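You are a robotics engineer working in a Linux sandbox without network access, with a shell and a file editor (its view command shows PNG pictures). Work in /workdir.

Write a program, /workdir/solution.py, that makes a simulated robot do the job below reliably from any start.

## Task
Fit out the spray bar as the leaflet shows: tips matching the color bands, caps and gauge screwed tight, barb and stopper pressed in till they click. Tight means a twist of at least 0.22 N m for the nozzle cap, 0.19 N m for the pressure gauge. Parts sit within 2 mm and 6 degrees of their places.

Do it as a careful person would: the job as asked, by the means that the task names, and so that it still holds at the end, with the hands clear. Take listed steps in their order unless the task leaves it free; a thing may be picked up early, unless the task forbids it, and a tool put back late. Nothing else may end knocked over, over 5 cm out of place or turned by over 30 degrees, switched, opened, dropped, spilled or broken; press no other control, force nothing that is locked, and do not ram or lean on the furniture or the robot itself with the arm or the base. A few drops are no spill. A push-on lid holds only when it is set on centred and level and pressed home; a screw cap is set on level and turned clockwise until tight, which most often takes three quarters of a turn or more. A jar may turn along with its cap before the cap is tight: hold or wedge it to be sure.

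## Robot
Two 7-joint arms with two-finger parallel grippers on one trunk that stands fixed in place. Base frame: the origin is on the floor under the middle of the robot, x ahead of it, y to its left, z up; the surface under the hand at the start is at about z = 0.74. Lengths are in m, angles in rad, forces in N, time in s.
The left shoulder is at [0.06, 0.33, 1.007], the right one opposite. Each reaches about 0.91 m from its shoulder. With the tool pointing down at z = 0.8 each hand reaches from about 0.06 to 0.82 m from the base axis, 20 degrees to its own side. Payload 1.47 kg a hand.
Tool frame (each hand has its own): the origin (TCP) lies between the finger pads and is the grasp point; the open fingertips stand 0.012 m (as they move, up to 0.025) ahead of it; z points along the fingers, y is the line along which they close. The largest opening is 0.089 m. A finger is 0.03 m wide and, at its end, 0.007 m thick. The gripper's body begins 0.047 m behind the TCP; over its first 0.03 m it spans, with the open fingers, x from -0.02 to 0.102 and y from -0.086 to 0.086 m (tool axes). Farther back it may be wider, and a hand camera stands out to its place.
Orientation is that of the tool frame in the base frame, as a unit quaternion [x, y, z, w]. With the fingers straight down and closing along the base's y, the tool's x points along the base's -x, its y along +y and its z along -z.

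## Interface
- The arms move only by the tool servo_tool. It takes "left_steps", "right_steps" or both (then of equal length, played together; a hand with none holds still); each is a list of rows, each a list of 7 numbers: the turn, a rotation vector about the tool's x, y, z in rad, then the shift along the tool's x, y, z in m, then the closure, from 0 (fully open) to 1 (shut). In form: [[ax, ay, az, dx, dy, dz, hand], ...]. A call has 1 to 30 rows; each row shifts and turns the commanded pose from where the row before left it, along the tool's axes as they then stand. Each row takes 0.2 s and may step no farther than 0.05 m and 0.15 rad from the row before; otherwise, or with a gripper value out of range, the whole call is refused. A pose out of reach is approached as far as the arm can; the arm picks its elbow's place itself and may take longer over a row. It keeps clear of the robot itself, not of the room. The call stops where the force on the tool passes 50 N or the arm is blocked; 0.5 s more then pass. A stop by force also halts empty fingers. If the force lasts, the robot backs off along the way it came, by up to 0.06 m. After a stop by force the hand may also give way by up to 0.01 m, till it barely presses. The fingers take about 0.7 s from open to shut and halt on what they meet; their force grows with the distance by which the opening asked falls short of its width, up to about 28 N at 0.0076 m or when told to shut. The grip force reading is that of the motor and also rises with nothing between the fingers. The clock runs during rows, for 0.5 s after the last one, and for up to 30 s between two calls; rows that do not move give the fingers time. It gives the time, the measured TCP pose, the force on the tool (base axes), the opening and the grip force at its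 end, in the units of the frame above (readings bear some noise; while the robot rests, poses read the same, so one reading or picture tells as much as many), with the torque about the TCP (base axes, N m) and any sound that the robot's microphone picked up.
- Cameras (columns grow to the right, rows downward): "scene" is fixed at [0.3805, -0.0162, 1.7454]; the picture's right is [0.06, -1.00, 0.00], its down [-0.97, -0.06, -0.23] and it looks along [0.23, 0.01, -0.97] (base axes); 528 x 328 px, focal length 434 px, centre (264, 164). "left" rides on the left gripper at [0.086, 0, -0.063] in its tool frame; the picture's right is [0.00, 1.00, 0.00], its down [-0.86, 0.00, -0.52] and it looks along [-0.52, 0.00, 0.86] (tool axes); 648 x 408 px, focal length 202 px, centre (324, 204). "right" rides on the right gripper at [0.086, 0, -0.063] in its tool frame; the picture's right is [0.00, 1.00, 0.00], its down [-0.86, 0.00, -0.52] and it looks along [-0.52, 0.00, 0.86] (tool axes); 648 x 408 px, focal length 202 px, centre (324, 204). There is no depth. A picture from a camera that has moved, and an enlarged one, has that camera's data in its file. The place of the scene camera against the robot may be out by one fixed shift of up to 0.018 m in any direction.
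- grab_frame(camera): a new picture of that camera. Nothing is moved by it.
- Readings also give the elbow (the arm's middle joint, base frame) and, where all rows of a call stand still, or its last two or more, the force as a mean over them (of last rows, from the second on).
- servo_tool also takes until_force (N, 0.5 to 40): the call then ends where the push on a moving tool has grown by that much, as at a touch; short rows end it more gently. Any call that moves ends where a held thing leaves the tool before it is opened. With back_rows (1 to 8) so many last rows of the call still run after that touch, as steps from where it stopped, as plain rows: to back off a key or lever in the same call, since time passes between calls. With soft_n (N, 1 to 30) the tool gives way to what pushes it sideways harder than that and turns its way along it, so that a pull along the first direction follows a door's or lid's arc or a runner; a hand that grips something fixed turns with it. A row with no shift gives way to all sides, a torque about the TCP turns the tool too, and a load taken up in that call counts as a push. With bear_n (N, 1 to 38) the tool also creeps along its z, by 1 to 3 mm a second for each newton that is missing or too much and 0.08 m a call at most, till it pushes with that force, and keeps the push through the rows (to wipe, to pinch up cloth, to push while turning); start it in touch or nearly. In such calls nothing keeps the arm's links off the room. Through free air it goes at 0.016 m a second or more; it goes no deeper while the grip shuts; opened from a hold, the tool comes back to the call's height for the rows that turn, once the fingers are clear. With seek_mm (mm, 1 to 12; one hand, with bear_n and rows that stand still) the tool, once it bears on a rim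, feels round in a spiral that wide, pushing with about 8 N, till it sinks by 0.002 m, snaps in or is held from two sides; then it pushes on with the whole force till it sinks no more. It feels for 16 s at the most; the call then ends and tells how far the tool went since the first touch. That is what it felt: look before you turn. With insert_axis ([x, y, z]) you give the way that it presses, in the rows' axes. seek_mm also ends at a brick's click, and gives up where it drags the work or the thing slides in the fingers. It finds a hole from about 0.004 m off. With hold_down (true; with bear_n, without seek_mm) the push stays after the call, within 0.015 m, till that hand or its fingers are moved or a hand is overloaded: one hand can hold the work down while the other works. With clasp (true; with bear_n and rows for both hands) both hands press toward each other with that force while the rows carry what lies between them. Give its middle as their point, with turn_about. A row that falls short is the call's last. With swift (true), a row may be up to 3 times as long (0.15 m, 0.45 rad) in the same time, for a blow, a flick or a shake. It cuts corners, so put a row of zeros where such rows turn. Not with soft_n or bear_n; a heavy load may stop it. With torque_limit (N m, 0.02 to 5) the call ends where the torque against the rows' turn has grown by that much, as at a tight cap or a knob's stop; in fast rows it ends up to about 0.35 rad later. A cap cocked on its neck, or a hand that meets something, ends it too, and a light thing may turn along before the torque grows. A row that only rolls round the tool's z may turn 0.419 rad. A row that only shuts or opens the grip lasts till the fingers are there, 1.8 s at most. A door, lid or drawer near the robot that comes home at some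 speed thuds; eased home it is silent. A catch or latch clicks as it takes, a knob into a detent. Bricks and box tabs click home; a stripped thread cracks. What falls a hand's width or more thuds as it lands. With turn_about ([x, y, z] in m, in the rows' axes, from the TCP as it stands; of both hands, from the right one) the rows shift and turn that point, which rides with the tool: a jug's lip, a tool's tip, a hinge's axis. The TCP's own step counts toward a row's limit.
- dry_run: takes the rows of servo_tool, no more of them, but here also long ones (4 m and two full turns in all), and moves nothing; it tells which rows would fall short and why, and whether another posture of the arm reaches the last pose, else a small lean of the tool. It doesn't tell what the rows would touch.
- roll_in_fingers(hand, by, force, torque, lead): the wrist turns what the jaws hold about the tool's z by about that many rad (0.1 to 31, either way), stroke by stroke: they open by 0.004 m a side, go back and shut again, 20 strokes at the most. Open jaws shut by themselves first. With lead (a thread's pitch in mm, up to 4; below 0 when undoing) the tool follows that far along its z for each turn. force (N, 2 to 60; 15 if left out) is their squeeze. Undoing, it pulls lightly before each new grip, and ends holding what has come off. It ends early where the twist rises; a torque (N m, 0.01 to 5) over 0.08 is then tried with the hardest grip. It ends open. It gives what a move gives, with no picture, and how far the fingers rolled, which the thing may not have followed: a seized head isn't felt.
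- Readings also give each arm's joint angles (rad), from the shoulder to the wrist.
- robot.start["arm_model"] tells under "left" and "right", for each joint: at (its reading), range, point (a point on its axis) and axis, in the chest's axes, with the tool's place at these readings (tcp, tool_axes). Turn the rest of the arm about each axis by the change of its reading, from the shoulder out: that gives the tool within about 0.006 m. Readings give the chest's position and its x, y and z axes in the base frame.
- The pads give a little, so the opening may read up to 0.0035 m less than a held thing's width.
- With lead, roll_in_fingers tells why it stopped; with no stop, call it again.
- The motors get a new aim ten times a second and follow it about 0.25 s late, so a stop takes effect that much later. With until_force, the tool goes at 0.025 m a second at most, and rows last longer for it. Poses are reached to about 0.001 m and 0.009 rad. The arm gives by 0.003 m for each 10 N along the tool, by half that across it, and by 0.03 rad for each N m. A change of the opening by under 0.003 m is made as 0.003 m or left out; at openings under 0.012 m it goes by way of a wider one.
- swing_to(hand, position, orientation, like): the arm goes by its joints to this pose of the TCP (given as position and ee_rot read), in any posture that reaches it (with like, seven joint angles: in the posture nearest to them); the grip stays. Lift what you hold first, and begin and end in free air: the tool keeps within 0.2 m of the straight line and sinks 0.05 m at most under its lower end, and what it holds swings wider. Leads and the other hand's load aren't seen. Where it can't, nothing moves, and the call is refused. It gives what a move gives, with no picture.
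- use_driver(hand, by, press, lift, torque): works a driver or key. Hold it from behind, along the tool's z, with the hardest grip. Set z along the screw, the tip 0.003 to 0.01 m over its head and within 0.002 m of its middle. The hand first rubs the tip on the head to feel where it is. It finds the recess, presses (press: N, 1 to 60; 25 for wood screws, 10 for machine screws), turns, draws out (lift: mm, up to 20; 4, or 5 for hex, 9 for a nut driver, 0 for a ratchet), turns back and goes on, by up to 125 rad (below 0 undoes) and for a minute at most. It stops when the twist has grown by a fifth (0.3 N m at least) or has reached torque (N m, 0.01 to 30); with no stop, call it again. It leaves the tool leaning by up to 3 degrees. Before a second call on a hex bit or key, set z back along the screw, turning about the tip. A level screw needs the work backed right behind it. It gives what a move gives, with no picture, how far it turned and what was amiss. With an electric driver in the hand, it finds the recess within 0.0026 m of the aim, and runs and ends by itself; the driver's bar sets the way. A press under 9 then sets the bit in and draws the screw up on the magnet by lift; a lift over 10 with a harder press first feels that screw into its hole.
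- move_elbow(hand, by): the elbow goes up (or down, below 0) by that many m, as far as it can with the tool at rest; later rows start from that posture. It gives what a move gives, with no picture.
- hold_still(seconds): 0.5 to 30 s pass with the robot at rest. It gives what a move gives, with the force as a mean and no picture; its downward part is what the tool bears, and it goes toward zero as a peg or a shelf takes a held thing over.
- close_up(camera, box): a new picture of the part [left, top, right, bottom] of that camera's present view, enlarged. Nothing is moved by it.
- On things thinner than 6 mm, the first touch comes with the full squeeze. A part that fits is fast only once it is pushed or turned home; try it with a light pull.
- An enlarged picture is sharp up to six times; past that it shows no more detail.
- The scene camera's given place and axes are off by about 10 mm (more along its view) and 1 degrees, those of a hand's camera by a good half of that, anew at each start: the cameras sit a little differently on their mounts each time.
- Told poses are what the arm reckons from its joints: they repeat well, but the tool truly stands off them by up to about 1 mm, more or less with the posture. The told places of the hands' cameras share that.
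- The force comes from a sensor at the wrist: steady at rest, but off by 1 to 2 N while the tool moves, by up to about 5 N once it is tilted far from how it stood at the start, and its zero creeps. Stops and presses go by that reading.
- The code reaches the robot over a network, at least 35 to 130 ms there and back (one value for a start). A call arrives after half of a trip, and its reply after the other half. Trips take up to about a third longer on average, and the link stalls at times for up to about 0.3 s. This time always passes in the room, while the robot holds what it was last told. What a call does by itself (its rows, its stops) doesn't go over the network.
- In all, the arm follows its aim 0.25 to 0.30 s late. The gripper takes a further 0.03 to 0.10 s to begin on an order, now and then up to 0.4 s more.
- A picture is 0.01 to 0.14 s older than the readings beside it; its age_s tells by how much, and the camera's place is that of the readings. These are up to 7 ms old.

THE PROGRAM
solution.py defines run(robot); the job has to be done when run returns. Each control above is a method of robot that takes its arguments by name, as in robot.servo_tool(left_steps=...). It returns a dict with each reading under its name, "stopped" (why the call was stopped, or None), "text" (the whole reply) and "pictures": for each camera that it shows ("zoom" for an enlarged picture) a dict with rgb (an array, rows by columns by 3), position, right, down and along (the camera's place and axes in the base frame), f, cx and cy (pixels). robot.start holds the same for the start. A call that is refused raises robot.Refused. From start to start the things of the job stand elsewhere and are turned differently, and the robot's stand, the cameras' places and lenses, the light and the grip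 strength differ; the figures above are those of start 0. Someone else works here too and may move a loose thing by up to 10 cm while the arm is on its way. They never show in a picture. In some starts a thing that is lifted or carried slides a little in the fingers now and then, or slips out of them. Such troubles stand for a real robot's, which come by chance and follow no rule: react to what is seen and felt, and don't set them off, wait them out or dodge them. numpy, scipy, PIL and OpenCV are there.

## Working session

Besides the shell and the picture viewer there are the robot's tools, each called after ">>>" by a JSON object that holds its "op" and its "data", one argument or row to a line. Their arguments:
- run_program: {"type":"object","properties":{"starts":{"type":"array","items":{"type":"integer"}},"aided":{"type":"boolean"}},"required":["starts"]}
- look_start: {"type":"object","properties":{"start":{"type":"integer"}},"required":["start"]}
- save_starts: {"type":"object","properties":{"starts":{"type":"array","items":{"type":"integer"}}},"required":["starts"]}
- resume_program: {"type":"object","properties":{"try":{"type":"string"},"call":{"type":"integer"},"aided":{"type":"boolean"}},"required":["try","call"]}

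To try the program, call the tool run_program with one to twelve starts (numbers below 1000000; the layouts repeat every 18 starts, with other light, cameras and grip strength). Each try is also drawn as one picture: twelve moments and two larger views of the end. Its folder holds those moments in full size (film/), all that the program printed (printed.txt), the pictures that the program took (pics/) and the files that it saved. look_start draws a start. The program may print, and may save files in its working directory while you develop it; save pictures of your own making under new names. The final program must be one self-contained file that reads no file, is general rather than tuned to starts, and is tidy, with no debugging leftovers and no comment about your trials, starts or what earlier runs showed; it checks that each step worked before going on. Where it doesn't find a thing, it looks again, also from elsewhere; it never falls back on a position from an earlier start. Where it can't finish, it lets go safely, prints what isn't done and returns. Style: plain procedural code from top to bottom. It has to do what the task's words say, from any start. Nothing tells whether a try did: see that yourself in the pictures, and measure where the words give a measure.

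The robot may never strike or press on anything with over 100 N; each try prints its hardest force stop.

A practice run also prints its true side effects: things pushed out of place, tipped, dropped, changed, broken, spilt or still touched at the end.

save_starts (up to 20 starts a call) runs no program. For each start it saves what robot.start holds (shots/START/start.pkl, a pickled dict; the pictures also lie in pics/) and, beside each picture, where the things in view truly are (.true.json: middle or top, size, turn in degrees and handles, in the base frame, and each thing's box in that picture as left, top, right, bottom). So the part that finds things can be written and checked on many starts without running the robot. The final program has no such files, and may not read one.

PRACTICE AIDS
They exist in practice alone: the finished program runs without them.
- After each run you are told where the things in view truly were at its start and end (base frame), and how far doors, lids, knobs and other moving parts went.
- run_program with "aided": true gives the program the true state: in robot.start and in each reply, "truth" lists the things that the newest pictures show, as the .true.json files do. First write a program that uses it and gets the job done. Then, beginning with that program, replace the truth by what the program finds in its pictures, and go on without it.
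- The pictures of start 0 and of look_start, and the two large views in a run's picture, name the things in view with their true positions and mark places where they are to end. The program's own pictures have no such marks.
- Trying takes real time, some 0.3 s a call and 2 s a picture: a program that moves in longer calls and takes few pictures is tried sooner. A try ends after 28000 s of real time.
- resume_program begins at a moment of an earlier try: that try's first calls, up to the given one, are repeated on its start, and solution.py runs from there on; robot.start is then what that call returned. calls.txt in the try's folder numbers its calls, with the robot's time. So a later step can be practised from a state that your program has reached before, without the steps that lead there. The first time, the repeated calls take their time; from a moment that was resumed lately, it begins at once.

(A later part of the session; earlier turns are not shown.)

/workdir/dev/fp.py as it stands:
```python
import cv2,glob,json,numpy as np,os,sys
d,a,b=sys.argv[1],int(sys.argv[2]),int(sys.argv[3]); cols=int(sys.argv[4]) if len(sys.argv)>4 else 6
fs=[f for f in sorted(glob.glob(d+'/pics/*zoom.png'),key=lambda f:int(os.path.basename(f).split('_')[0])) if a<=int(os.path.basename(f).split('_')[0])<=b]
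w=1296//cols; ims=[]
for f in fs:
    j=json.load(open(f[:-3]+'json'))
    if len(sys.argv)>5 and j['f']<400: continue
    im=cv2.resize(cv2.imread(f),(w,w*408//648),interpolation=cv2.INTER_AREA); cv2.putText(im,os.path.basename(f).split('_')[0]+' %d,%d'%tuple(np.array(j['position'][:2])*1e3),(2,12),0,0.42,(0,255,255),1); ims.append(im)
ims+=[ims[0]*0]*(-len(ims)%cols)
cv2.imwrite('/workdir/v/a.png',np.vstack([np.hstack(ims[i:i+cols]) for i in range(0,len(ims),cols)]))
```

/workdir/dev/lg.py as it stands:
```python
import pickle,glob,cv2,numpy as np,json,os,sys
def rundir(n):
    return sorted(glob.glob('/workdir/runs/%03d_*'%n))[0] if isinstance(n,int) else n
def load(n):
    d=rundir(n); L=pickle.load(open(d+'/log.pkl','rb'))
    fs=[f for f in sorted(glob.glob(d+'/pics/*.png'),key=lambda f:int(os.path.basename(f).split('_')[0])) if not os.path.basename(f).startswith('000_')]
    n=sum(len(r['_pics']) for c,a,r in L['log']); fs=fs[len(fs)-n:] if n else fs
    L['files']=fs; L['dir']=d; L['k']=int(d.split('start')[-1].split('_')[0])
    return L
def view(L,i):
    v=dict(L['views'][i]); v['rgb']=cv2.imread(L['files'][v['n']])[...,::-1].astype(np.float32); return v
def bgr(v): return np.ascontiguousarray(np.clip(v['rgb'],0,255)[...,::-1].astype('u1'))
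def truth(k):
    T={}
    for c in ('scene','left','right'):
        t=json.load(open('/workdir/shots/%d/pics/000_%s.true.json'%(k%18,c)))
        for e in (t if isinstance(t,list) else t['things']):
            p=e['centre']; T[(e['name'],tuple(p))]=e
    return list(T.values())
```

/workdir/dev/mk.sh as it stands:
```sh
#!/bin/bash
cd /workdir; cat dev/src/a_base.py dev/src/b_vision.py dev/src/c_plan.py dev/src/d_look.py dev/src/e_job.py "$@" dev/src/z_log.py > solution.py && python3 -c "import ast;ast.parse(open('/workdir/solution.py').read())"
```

View /workdir/v/a.png

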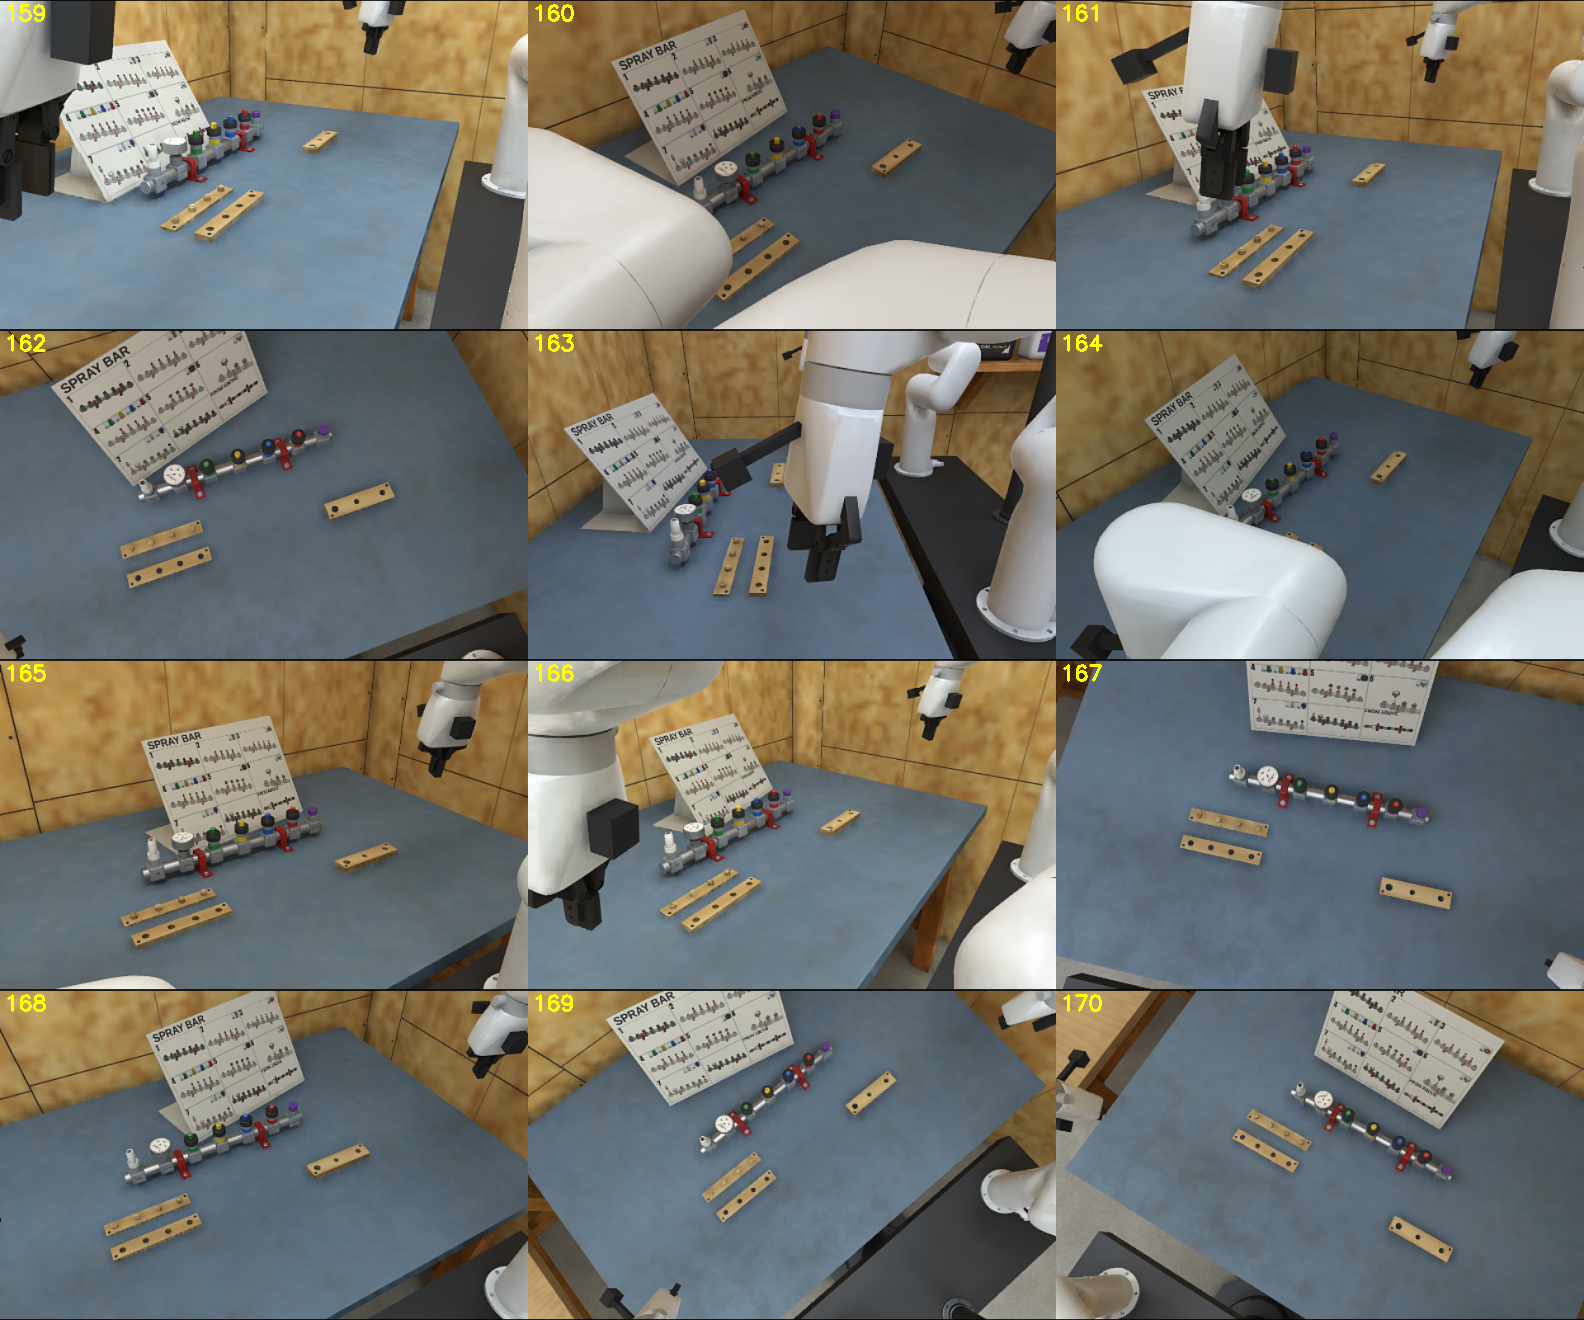

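View /workdir/runs/055_start167/film.png

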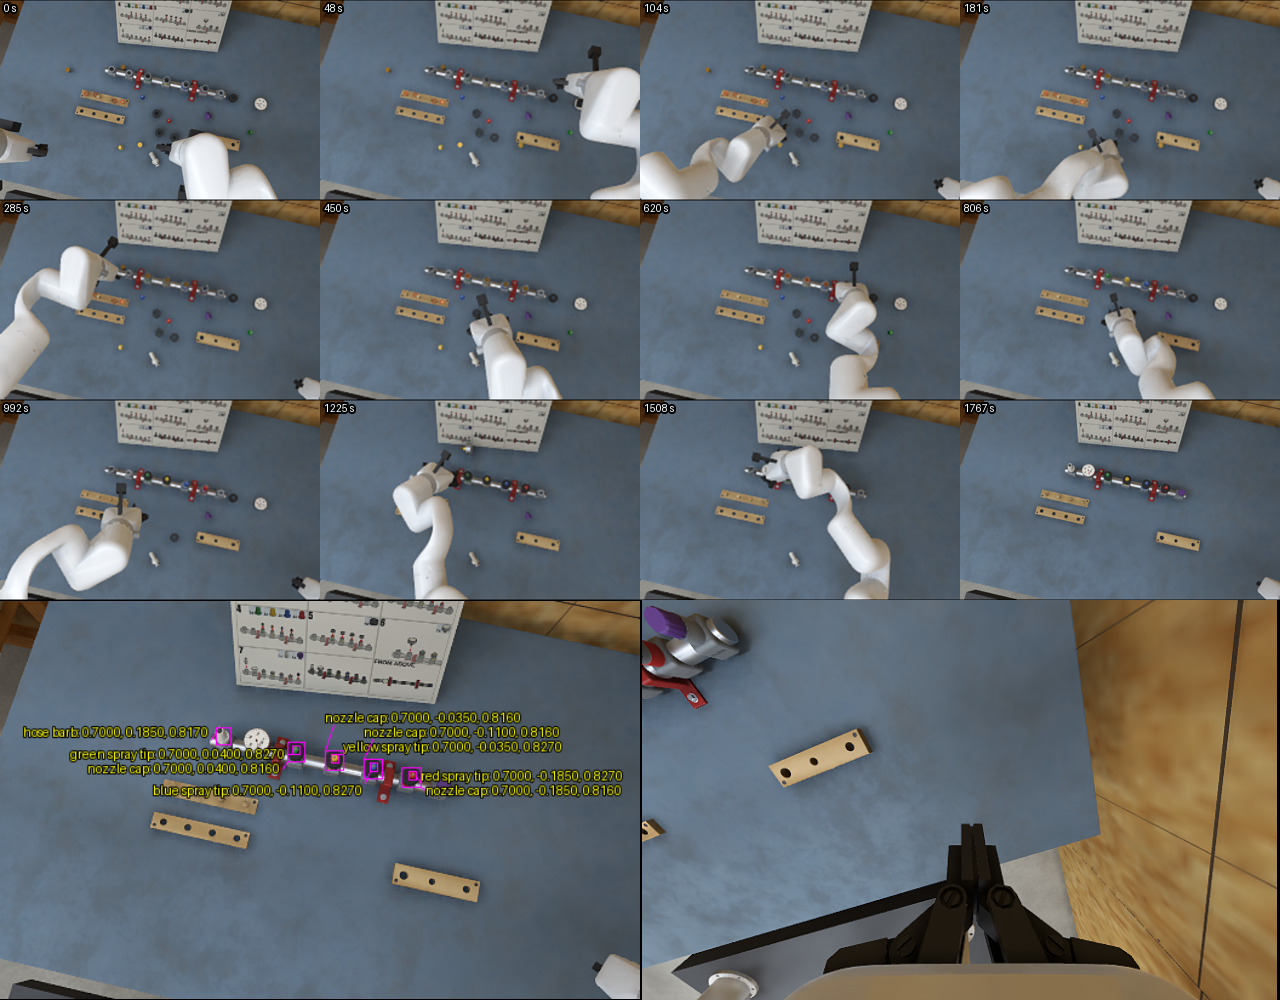

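```bash
cd /workdir && awk '$2>1120 && $2<1290' runs/055_start167/calls.txt | awk '{printf "%s:%s:%s ",$1,$2,substr($4,1,5)}'; echo; head -3 runs/055_start167/calls.txt; ls runs/055_start167/pics | grep png | tr '\n' ' ' | tail -c 1500; sed -n 150,330p dev/src/e_job.py
```

```text
739:1123.5:servo 740:1125.5:servo 741:1127.0:servo 742:1128.5:servo 743:1132.9:servo 744:1133.9:servo 745:1135.6:servo 746:1137.8:servo 747:1139.8:servo 748:1141.9:servo 749:1143.4:servo 750:1147.7:servo 751:1148.5:servo 752:1150.2:servo 753:1152.2:servo 754:1154.3:servo 755:1156.4:servo 756:1157.4:servo 757:1161.9:servo 758:1162.8:servo 759:1164.4:servo 760:1166.5:servo 761:1168.1:servo 762:1169.2:servo 763:1170.3:servo 764:1171.4:servo 765:1172.5:servo 766:1173.6:servo 767:1174.7:servo 768:1175.8:servo 769:1176.8:servo 770:1177.9:servo 771:1179.0:servo 772:1180.0:servo 773:1181.7:servo 774:1182.4:dry_r 775:1185.3:servo 776:1185.4:close 777:1185.5:dry_r 778:1187.2:servo 779:1187.3:close 780:1188.4:dry_r 781:1190.9:servo 782:1191.1:dry_r 783:1192.0:servo 784:1192.1:close 785:1194.3:servo 786:1195.2:servo 787:1196.1:servo 788:1198.9:servo 789:1199.8:servo 790:1201.4:servo 791:1203.3:servo 792:1203.5:dry_r 793:1210.3:servo 794:1212.5:servo 795:1212.6:dry_r 796:1213.6:servo 797:1213.7:close 798:1213.9:close 799:1215.7:servo 800:1216.5:servo 801:1220.0:servo 802:1222.0:servo 803:1223.1:servo 804:1224.6:servo 805:1228.5:servo 806:1229.3:servo 807:1230.6:servo 808:1232.2:hold_ 809:1233.3:servo 810:1234.9:servo 811:1235.1:dry_r 812:1238.5:servo 813:1238.7:dry_r 814:1239.5:servo 815:1239.6:close 816:1239.8:dry_r 817:1241.9:servo 818:1242.0:close 819:1244.7:servo 820:1247.2:swing 821:1249.7:servo 822:1249.8:close 823:1251.5:servo 824:1253.6:swing 825:1255.2:servo 826:1255.4:close 827:1257.8:servo 828:1260.1:swing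 829:1263.2:servo 830:1263.3:close 831:1265.6:servo 832:1267.2:swing 833:1268.2:servo 834:1268.3:close 835:1269.5:servo 836:1271.0:swing 837:1273.3:servo 838:1275.4:servo 839:1276.7:swing 840:1278.5:servo 841:1278.6:close 842:1280.3:servo 843:1281.8:swing 844:1283.5:servo 845:1283.6:close 846:1286.9:dry_r 
1 1.1 s servo_tool
2 5.3 s swing_to
3 7.4 s servo_tool
m.png 1092_zoom.png 1093_zoom.png 1105_zoom.png 1119_zoom.png 1122_zoom.png 1128_zoom.png 1144_zoom.png 1147_zoom.png 1152_zoom.png 1164_zoom.png 1165_zoom.png 1177_zoom.png 120_zoom.png 125_zoom.png 128_zoom.png 134_zoom.png 145_zoom.png 146_zoom.png 159_zoom.png 164_zoom.png 167_zoom.png 173_zoom.png 184_zoom.png 185_zoom.png 197_zoom.png 202_zoom.png 205_zoom.png 211_zoom.png 223_zoom.png 235_zoom.png 238_zoom.png 243_zoom.png 256_zoom.png 257_zoom.png 269_zoom.png 275_zoom.png 278_zoom.png 288_zoom.png 301_zoom.png 302_zoom.png 316_zoom.png 334_zoom.png 345_zoom.png 346_zoom.png 358_zoom.png 373_zoom.png 376_zoom.png 381_zoom.png 394_zoom.png 395_zoom.png 406_zoom.png 423_zoom.png 433_zoom.png 434_zoom.png 444_zoom.png 459_zoom.png 462_zoom.png 467_zoom.png 481_zoom.png 482_zoom.png 497_zoom.png 503_zoom.png 515_zoom.png 516_zoom.png 529_zoom.png 534_zoom.png 545_zoom.png 546_zoom.png 558_zoom.png 562_zoom.png 565_zoom.png 571_zoom.png 582_zoom.png 583_zoom.png 593_zoom.png 598_zoom.png 609_zoom.png 610_zoom.png 659_zoom.png 670_zoom.png 671_zoom.png 723_zoom.png 733_zoom.png 734_zoom.png 773_zoom.png 776_zoom.png 781_zoom.png 792_zoom.png 793_zoom.png 834_zoom.png 837_zoom.png 842_zoom.png 855_zoom.png 856_zoom.png 874_zoom.png 877_zoom.png 881_zoom.png 885_zoom.png 889_zoom.png 893_zoom.png 900_zoom.png 904_zoom.png 908_zoom.png 911_zoom.png 916_zoom.png 938_zoom.png 941_zoom.png 946_zoom.png 957_zoom.png 965_zoom.png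 968_zoom.png 973_zoom.png 984_zoom.png 985_zoom.png     note("down", touched, (tool_pose(hand)[0] - pick[0]) / MM, reading(hand, "wrist_force"))
    if touched and tool_pose(hand)[0][2] > pick[0][2] + 2.5 * MM:
        raise Trouble("the fingers met something beside the " + kind)
    if not touched and not on_the_floor:
        settle(hand, pick, 0.7 * MM, 3)
    width = set_jaws(hand, grip["width"] - 4.5 * MM if kind == "gasket" else 0)
    note("shut", width / MM, reading(hand, "grasp_force"), reading(hand, "wrist_force"))
    if not (0.4 * grip["width"] if "loose" in grip else grip["width"] - 2.5 * MM) < width < grip["width"] + 2.5 * MM:
        raise Trouble("the jaws did not shut on the " + kind)
    held = against_the_hand(hand, seen)
    if "loose" not in grip:
        axis = unit(held["axes"][:, 2] * (1, 0, 1))
        held.update(foot=held["foot"] * (1, 0, 1), axes=np.column_stack([np.cross((0, 1, 0), axis), (0, 1, 0), axis]))
    arms[hand]["held"] = dict(held, width=width, loose="loose" in grip)


def pick_up(part, plan):
    """Grip a part and lift it; a stance that fails is shunned from then on."""
    hand = plan["hand"]
    put_to_work(hand)
    try:
        grasp(part, plan)
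        world["parts"] = [other for other in world["parts"] if other is not part]
        glide(hand, raised(aim(hand), 0.02), stride=0.005)
        if not holding(hand):
            raise Trouble("the %s did not come up with the fingers" % part["kind"])
    except Trouble:
        arms[hand]["failed"].append(plan["pick"])
        part["close"] = False
        raise


def see_held(hand):
    """Measure how the part lies in the fingers; its height and tilt change only if it has clearly slid."""
    part, (_, heading, _) = in_the_hand(hand), aim(hand)
    size = radius_of(part["kind"])
    view = view_of(hand, middle(part), 2.5 if size > 0.0125 else 3.5 if size > 0.01 else 5)
    sideways = level(heading + np.pi / 2)
    flat = [shift(level(heading), 0.004), shift(sideways, 0.002)]
    still = fit(view, part, flat, (3, 1.5, 0.8, 0.4))
    slid = fit(view, part, flat + [shift(UP, 0.005), twist(sideways, 8 * DEG)], (5, 3, 1.5, 0.8, 0.4))
    tilt = (slid["axes"][:, 2] - part["axes"][:, 2]) @ level(heading)
    note("held", part["kind"], ((still["foot"] - part["foot"]) @ tool_axes(heading, 0) / MM)[:2], still["match"], "slid", (slid["foot"] - part["foot"]) @ tool_axes(heading, 0) * (1, 1, -1) / MM, np.degrees(tilt), slid["match"], opening(hand) / MM)
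    clearly = still["match"] < 0.4 or abs(slid["foot"][2] - part["foot"][2]) > 4.5 * MM or abs(tilt) > 8 * DEG
    seen = slid if clearly and slid["match"] > max(0.55, still["match"] + 0.22) else still
    if not holding(hand):
        raise Trouble("the %s has slipped out" % part["kind"])
    if seen["match"] > 0.4:
        arms[hand]["held"].update(against_the_hand(hand, seen))
    return seen["match"] > 0.4


def upright_over(hand, foot, heading):
    """The tool pose that holds the part upright with its foot at that place."""
    held = arms[hand]["held"]
    lean = np.arctan2(held["axes"][0, 2], -held["axes"][2, 2])
    return foot - tool_axes(heading, lean) @ held["foot"], heading, lean


def let_go(hand):
    """Open the jaws till they squeeze nothing, and rise."""
    for _ in range(3):
        set_jaws(hand, min(FULL_OPEN, opening(hand) + JAW_ROOM))
        if reading(hand, "grasp_force") < 5:
            break
    arms[hand]["held"] = None
    clear = raised(aim(hand), 0.03)
    if follow(hand, leg(aim(hand), clear, 0.008)):
        glide(hand, clear)


def set_down(hand, rest, put):
    """Leave the held part on the table, to be looked at anew."""
    come_down(hand, raised(put, 0.025 + sag(hand)), put)
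    topples_easily = rest["axes"][2, 2] > 0.99 and rest["kind"] in ("strainer", "gauge", "barb", "stopper")
    if topples_easily and not sag(hand) and put[2] > -15 * DEG:
        see_held(hand)
        glide(hand, upright_over(hand, in_the_hand(hand)["foot"], aim(hand)[1]))
    room = np.concatenate(solid(in_the_hand(hand)))[:, 2].min() - TABLE
    move_upright(hand, aim(hand)[0][2] - room - 6 * MM, 3.0, 12 * MM)
    note("set", (in_the_hand(hand)["foot"] - rest["foot"]) / MM, reading(hand, "wrist_force"))
    world["parts"].append(dict(rest, agreed=1.0, close=False))
    let_go(hand)


# ---------------------------------------------------------------- putting parts into ports

# The bare rim and bore of a port look somewhat like these parts, which therefore have to match better.
LOOKALIKES = {"barb": 0.68, "strainer": 0.5, "cap": 0.45, "gauge": 0.4}


def see_port(view, port):
    """Find a port's bore, darker or more coloured than its rim, or the tip in it; the known bar is moved to match."""
    rim = covered(view, placed(port, [drum(0, 0, 13)])) & ~covered(view, placed(port, [drum(0, 0, 9.5)]))
    off = tones(view) - np.median(tones(view)[rim], 0)
    bore = (np.hypot(off[..., 0], off[..., 1]) - off[..., 2] - 0.05) / 0.5
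    view["likeness", "bore"] = view["contrast", "bore"] = bore
    mark = port["holds"][2] if len(port["holds"]) > 2 else port
    tries = [fit(view, dict(mark, foot=mark["foot"] + start), ON_A_FLOOR[:2], (2.5, 1.5, 0.8, 0.4))
             for start in middle_and_ring(6, 2.5 * MM)]
    seen = max(tries, key=lambda seen: seen["match"])
    moved = seen["foot"] - mark["foot"]
    note("port", mark["kind"], (moved / MM)[:2], seen["match"])
    if seen["match"] > 0.35:
        for thing in [world["bar"]] + world["ports"] + [part for other in world["ports"] for part in other["holds"]]:
            thing["foot"] = thing["foot"] + moved


def stroke_ends(port, plan):
    """The tool poses in which a screwing stroke ends and begins."""
    return [orbit(plan["put"], port["foot"], heading - plan["put"][1]) for heading in plan["stroke"][::-1]]


def present(hand, port, plan):
    """Hold the part next to its port, measure both from the one pose, and bring it over the port.

    A part that does not show as it should is gripped anew, twice at most; after that the feel decides.
    """
    over = UP * (0.022 if arms[hand]["held"]["kind"] == "cap" else 0.008)
    pose = unwound(hand, upright_over(hand, port["foot"] + over, plan["put"][1]))
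    lookout, above = in_the_clear(hand, stand_back(hand, pose, port["foot"], 14 * MM), pose)
    ends = stroke_ends(port, plan) if arms[hand]["held"]["kind"] in SCREWED else ()
    come_down(hand, lookout, above, plan["put"], *ends)
    if not see_held(hand) and world["askew"] < 2:
        world["askew"] += 1
        raise Trouble("the %s sits askew in the fingers" % arms[hand]["held"]["kind"])
    see_port(view_of(hand, port["foot"], 6), port)
    pose = upright_over(hand, port["foot"] + over, aim(hand)[1])
    if abs(pose[2] - lookout[2]) > 12 * DEG:
        raise Trouble("the %s has turned in the fingers" % arms[hand]["held"]["kind"])
    glide(hand, raised(pose, max(0, above[0][2] - pose[0][2])))
    settle(hand, pose)


def depth_in(hand, port):
    return port["foot"][2] - in_the_hand(hand)["foot"][2]


def finger_room(hand, port):
    """How far the fingers' lowest corner is over a port's rim."""
    return tool_pose(hand)[0][2] - finger_drop(aim(hand)[2], fingertip(opening(hand))) - port["foot"][2]


def feed(hand, port, enough, depth, force):
    """Lower the held part into the port; where it stops short, press and then feel round for the way in."""
    start, kind = aim(hand), arms[hand]["held"]["kind"]
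    for offset in middle_and_ring(3, 3 * MM):
        if offset.any():
            glide(hand, raised(aim(hand), 3 * MM))
            settle(hand, (np.r_[(start[0] + offset)[:2], aim(hand)[0][2]], *start[1:]), 0.6 * MM, 1)
        move_upright(hand, aim(hand)[0][2] - depth + depth_in(hand, port), 4.0, depth + 4 * MM)
        note("feed", offset[:2] / MM, depth_in(hand, port) / MM, finger_room(hand, port) / MM, (in_the_hand(hand)["foot"] - port["foot"])[:2] / MM, reading(hand, "wrist_force"))
        for attempt in range(4):
            before = depth_in(hand, port)
            if not holding(hand):
                raise Trouble("the %s has slipped out" % kind)
            if across(in_the_hand(hand)["foot"], port["foot"]) > 8 * MM:
                break
            if before > enough:
                return
            press(hand, force, 1.4, **({"seek_mm": 4} if attempt else {}))
            note("sought", depth_in(hand, port) / MM, finger_room(hand, port) / MM, (in_the_hand(hand)["foot"] - port["foot"])[:2] / MM)
            if attempt and depth_in(hand, port) < min(enough, before + MM):
                break
    raise Trouble("the %s does not go into its port" % kind)


def put_in(hand, port):
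    """Put the held part into its port as far as the fingers allow, and let it go."""
    kind = arms[hand]["held"]["kind"]
    depth, room = seat_of(kind)[0], finger_room(hand, port) + depth_in(hand, port)
    if kind == "strainer":
        feed(hand, port, min(15 * MM, room - 3 * MM), min(depth, room) - 1.5 * MM, 8.0)
    elif kind == "gasket":
        move_upright(hand, aim(hand)[0][2] - finger_room(hand, port) - 4 * MM, 4.0, 0.016)
        note("lay", finger_room(hand, port) / MM)
        if finger_room(hand, port) > 2.5 * MM:
            press(hand, 8.0, 1.4)
        if finger_room(hand, port) > 4 * MM or not holding(hand):
            raise Trouble("the gasket does not come down on its port")
    elif port["kind"] == "nozzle":
```

View /workdir/runs/055_start161/film.png

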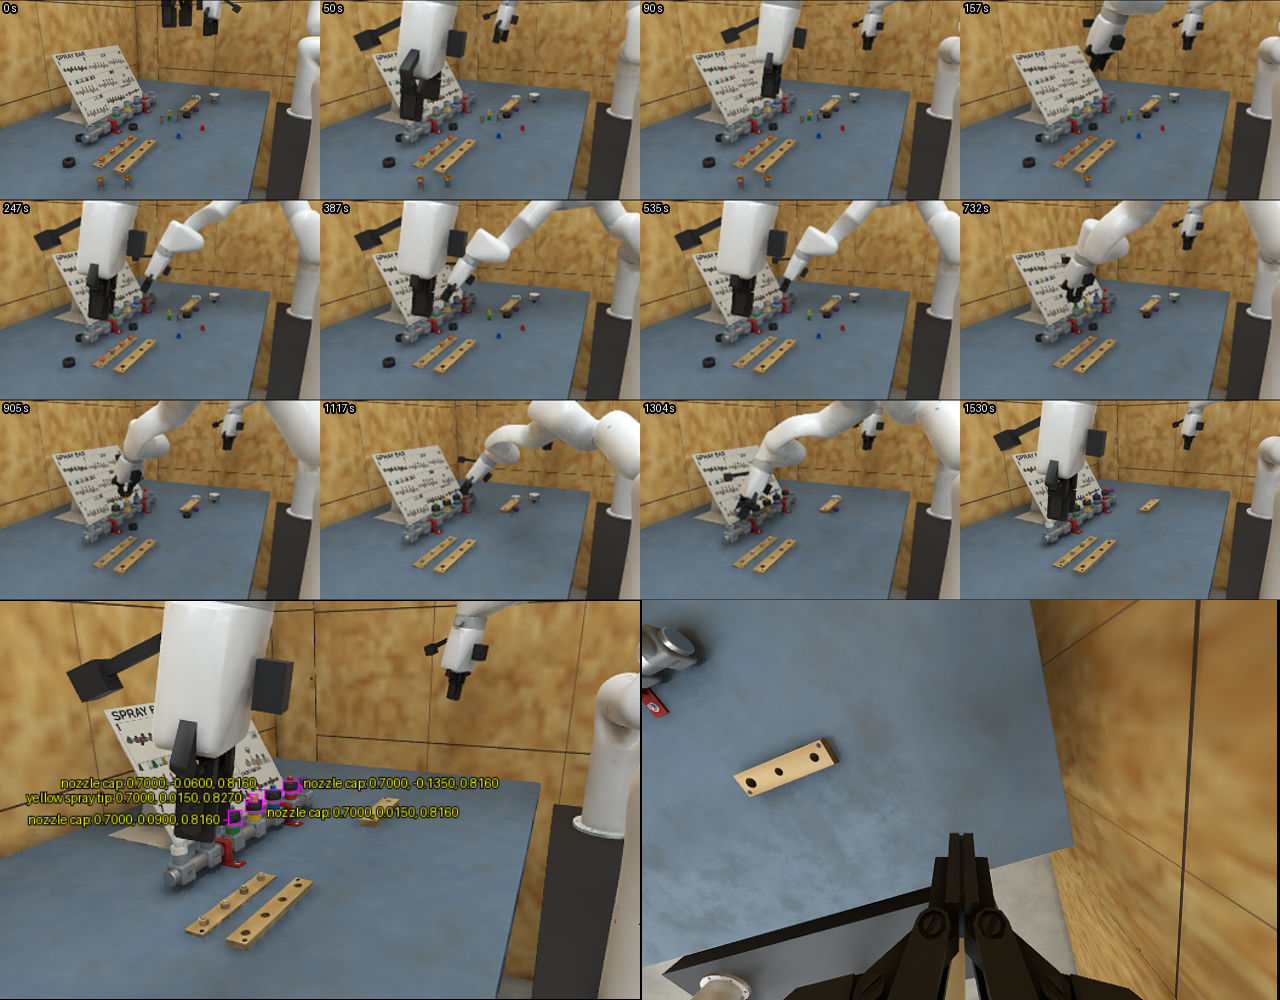

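```bash
cd /workdir && python3 dev/fp.py runs/055_start167 830 990 5 && cp v/a.png v/b.png && ls runs/055_start161/pics | grep png | sort -n | tail -22 | tr '\n' ' ' && python3 dev/fp.py runs/055_start161 960 1200 5
```

```text
810_zoom.png 815_zoom.png 826_zoom.png 827_zoom.png 888_zoom.png 891_zoom.png 900_zoom.png 911_zoom.png 912_zoom.png 994_zoom.png 997_zoom.png 1002_zoom.png 1018_zoom.png 1019_zoom.png 1033_zoom.png 1049_zoom.png 1071_zoom.png 1074_zoom.png 1079_zoom.png 1090_zoom.png 1091_zoom.png 1102_zoom.png 
```

View /workdir/v/b.png

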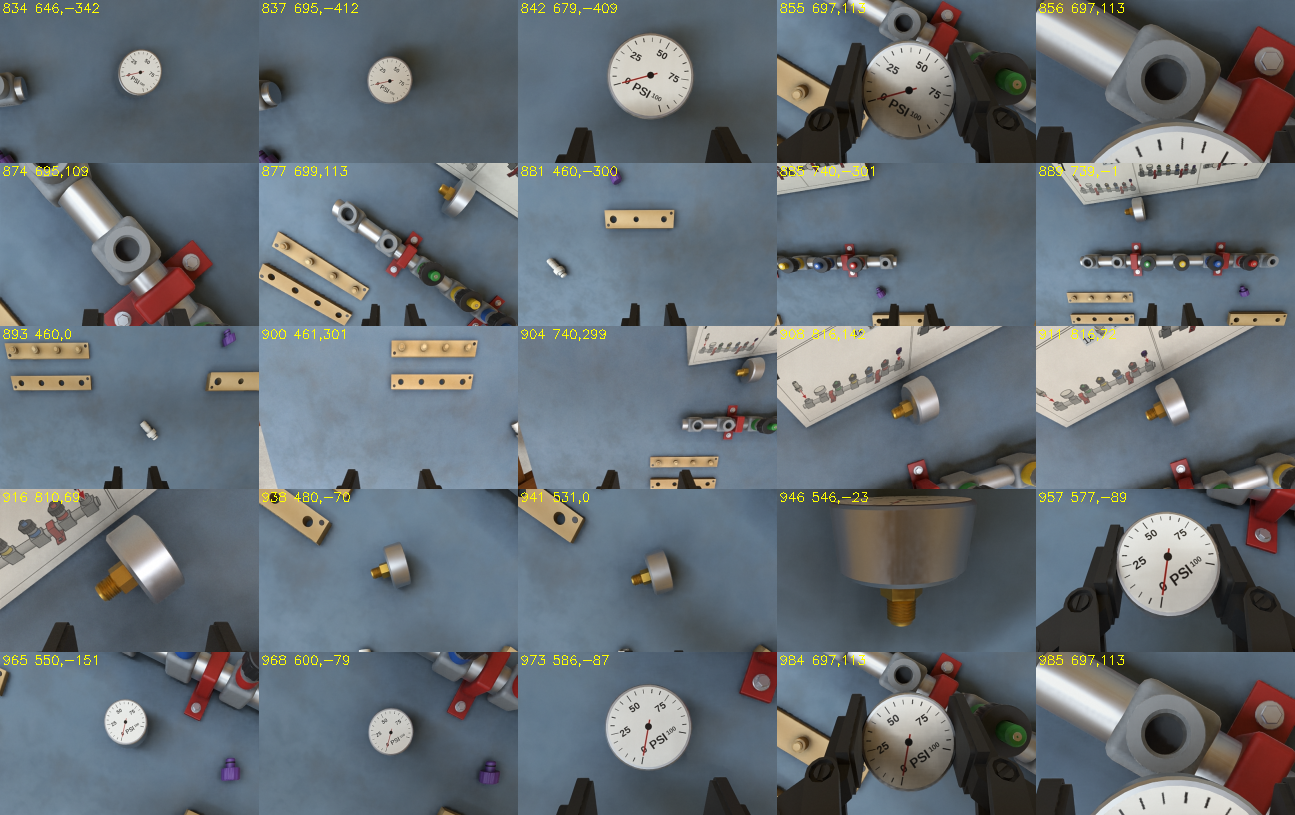

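View /workdir/v/a.png

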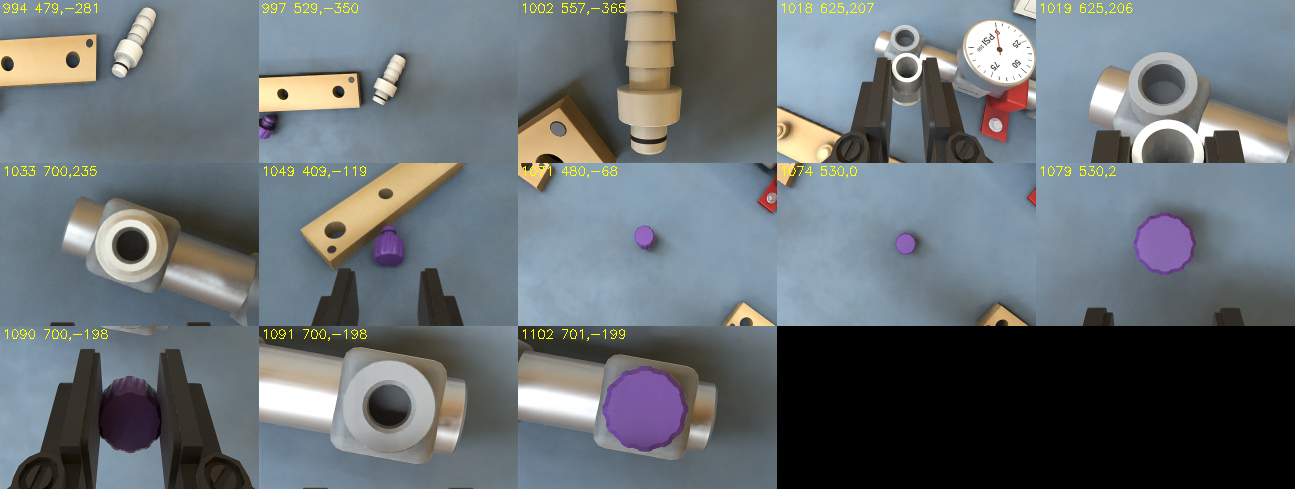

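```bash
cd /workdir && dev/mk.sh
```

```text
(no output)
```

>>> {"op": "run_program", "data": {
  "starts": [167,170]
}}

```text
start 167: the program ran to its end; ended at 1707 s after 1112 calls; force stops 0; side effects: none; picture: runs/056_start167/film.png
truly, at the start (base frame, m): tip strainer middle [0.668, 0.366, 0.753], turned 147.0 degrees; tip gasket middle [0.59, 0.27, 0.757], turned -90.0 degrees; green spray tip middle [0.582, -0.401, 0.75], turned -69.0 degrees; tip strainer middle [0.728, 0.152, 0.753], turned 110.0 degrees; tip gasket middle [0.596, 0.235, 0.748], turned -94.0 degrees; yellow spray tip middle [0.415, 0.085, 0.75], turned 106.0 degrees; tip strainer middle [0.441, 0.013, 0.753], turned -180.0 degrees; tip gasket middle [0.587, 0.153, 0.748], turned -91.0 degrees; blue spray tip middle [0.628, 0.048, 0.75], turned 49.0 degrees; tip strainer middle [0.49, -0.215, 0.753], turned 66.0 degrees; tip gasket middle [0.59, 0.12, 0.757], turned -90.0 degrees; red spray tip middle [0.557, -0.076, 0.75], turned -49.0 degrees; nozzle cap middle [0.574, -0.023, 0.749], turned -113.0 degrees; nozzle cap middle [0.704, -0.312, 0.749], turned -140.0 degrees; nozzle cap middle [0.497, -0.111, 0.749], turned 109.0 degrees; nozzle cap middle [0.502, -0.05, 0.749], turned 109.0 degrees
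truly, at the end (base frame, m): tip strainer middle [0.7, -0.11, 0.8], turned 140.0 degrees; tip gasket middle [0.7, 0.04, 0.815], turned -112.0 degrees; green spray tip middle [0.7, 0.04, 0.827], turned -92.0 degrees; tip gasket middle [0.7, -0.035, 0.815], turned -124.0 degrees; yellow spray tip middle [0.7, -0.035, 0.827], turned 123.0 degrees; tip strainer middle [0.7, 0.04, 0.799], turned 107.0 degrees; tip gasket middle [0.7, -0.185, 0.815], turned -166.0 degrees; blue spray tip middle [0.7, -0.11, 0.827], turned 37.0 degrees; tip strainer middle [0.7, -0.035, 0.8], turned 76.0 degrees; tip gasket middle [0.699, -0.11, 0.815], turned -111.0 degrees; red spray tip middle [0.7, -0.185, 0.827], turned -115.0 degrees; nozzle cap middle [0.7, 0.04, 0.816], turned -115.0 degrees; nozzle cap middle [0.7, -0.185, 0.816], turned -50.0 degrees; nozzle cap middle [0.7, -0.11, 0.816], turned 124.0 degrees; nozzle cap middle [0.7, -0.035, 0.816], turned 118.0 degrees; hose barb middle [0.7, 0.185, 0.817], turned -169.0 degrees
The strainer is not fitted yet: the strainer is not where it was seen.
The cap is tight: 0.35 N m after 378 degrees.
The cap is tight: 0.29 N m after 366 degrees.
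The cap is tight: 0.43 N m after 370 degrees.
The cap is tight: 0.30 N m after 399 degrees.
The gauge is tight: 0.32 N m after 1071 degrees.
The barb has clicked home.
The stopper has clicked home.
All parts are fitted.

start 170: the program ran to its end; ended at 1846 s after 1151 calls; force stops 1, the hardest at 50 N; side effects: none; picture: runs/056_start170/film.png
truly, at the start (base frame, m): tip strainer middle [0.47, 0.239, 0.753], turned 96.0 degrees; tip gasket middle [0.64, 0.27, 0.757], turned -90.0 degrees; green spray tip middle [0.472, 0.113, 0.75], turned 144.0 degrees; tip strainer middle [0.665, -0.031, 0.753], turned -53.0 degrees; tip gasket middle [0.64, 0.22, 0.757], turned -90.0 degrees; yellow spray tip middle [0.512, 0.059, 0.75], turned -19.0 degrees; tip strainer middle [0.797, -0.01, 0.753], turned 180.0 degrees; tip gasket middle [0.64, 0.17, 0.757], turned -90.0 degrees; blue spray tip middle [0.621, -0.093, 0.75], turned 109.0 degrees; tip strainer middle [0.705, -0.128, 0.753], turned -31.0 degrees; tip gasket middle [0.64, 0.12, 0.757], turned -90.0 degrees; red spray tip middle [0.385, 0.096, 0.75], turned 26.0 degrees; nozzle cap middle [0.689, 0.04, 0.749], turned -127.0 degrees; nozzle cap middle [0.716, -0.019, 0.749], turned 95.0 degrees; nozzle cap middle [0.644, -0.265, 0.749], turned -51.0 degrees; nozzle cap middle [0.627, 0.028, 0.749], turned -59.0 degrees
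truly, at the end (base frame, m): tip strainer middle [0.75, 0.04, 0.8], turned 81.0 degrees; tip gasket middle [0.75, 0.04, 0.815], turned -98.0 degrees; green spray tip middle [0.75, 0.04, 0.827], turned 121.0 degrees; tip strainer middle [0.75, -0.035, 0.8], turned -59.0 degrees; tip gasket middle [0.751, -0.035, 0.815], turned -111.0 degrees; yellow spray tip middle [0.75, -0.035, 0.827], turned -43.0 degrees; tip strainer middle [0.75, -0.185, 0.8], turned -179.0 degrees; tip gasket middle [0.751, -0.11, 0.815], turned -103.0 degrees; blue spray tip middle [0.75, -0.11, 0.827], turned 97.0 degrees; tip strainer middle [0.75, -0.11, 0.8], turned -14.0 degrees; tip gasket middle [0.75, -0.185, 0.815], turned -121.0 degrees; red spray tip middle [0.75, -0.185, 0.827], turned -72.0 degrees; nozzle cap middle [0.75, 0.04, 0.816], turned -131.0 degrees; nozzle cap middle [0.75, -0.185, 0.816], turned 104.0 degrees; nozzle cap middle [0.75, -0.11, 0.816], turned -41.0 degrees; nozzle cap middle [0.75, -0.035, 0.816], turned -71.0 degrees
The red tip is not fitted yet: the right arm stopped on its way: stopped in row 6 (right hand): the held thing left the tool; the commanded pose is now the measured one.
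The cap is tight: 0.29 N m after 365 degrees.
The cap is tight: 0.40 N m after 376 degrees.
The cap is tight: 0.30 N m after 385 degrees.
The cap is tight: 0.35 N m after 371 degrees.
The gauge is tight: 0.35 N m after 1073 degrees.
The barb is not fitted yet: the right arm stopped on its way: stopped in row 13 (right hand): the held thing left the tool; the commanded pose is now the measured one.
The barb has clicked home.
The stopper has clicked home.
All parts are fitted.
```

```bash
cd /workdir && cp dev/final_055.py solution.py; grep -n "PLAN gauge" -A22 runs/056_start167/notes.txt | cut -c1-200 | head -60; python3 - <<'E'
import sys; sys.path.insert(0,'/workdir/dev')
from lg import *
for d in ('runs/056_start167','runs/056_start170'):
    L=load(d)
    for i,(c,a,r) in enumerate(L['log']):
        s=r.get('stopped')
        if s and ('50' in s or 'block' in s): print(d,i+1,r.get('clock'),s[:200])
E
```

```text
210:1363 895 PLAN gauge [694.9, -411.4] 0  right 0.25 [-10.0, 35.0, 30.0, 35.0] 16.5 0.0 1.0
211-1367 900 hover gauge [0.4, -1.2, 0.0] 0.93
212-1374 904 down False [-0.1, -0.2, -0.2] [0.8, -0.7, 0.3]
213-1378 907 shut 49.2 27.4 [0.7, -0.7, 0.3]
214-1390 914 held gauge [1.6, -1.4] 0.46 slid [-3.1, 0.2, -4.5] 5.46 0.81 49.2
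215-1390 915 port gauge port [0.4, -0.3] 0.94
216-1397 920 feed [0.0, 0.0] 0.21 16.52 [0.0, 0.6] [1.6, 0.2, 1.2]
217-1399 921 bear 10.0 {} [0.2, 1.7, -6.5] [-0.2, 0.4, 8.4] 49.2  
218-1401 922 bear 2.0 {'soft_n': 3.0} [0.2, 1.7, -6.5] [0.6, 1.6, 2.5] 49.2  
219-1401 922 sought 6.7 10.02 [0.0, 1.9]
220-1406 925 turn 50.31 -0.3 7.0 0.02 False 
221-1420 932 turn 160.36 -2.4 9.1 0.0 False 
222-1434 939 turn 270.15 -1.2 7.91 0.01 False 
223-1447 946 turn 380.0 -1.1 7.81 0.02 False 
224-1461 953 turn 490.26 -1.6 8.31 -0.01 False 
225-1474 960 turn 599.92 -2.5 9.21 0.0 False 
226-1488 967 turn 709.57 -3.0 9.72 0.04 False 
227-1501 974 turn 819.0 -2.2 8.91 0.03 False 
228-1515 981 turn 928.71 -2.3 9.01 0.05 False 
229-1529 988 turn 1038.41 -3.4 10.11 0.0 False 
230-1539 993 pull 0 0.56
231-1540 994 turn 1071.45 -4.4 11.11 0.32 True 
232-1552 1003 close [('barb', 0.75)]
runs/056_start170 1066 1718.2 stopped in row 12 (left hand): the arm was blocked; the commanded pose is now the measured one
runs/056_start170 1144 1833.4 stopped in row 6 (right hand): the force on the tool passed its limit at 50 N (the readings are from after the stop); the commanded pose is now the measured one
```

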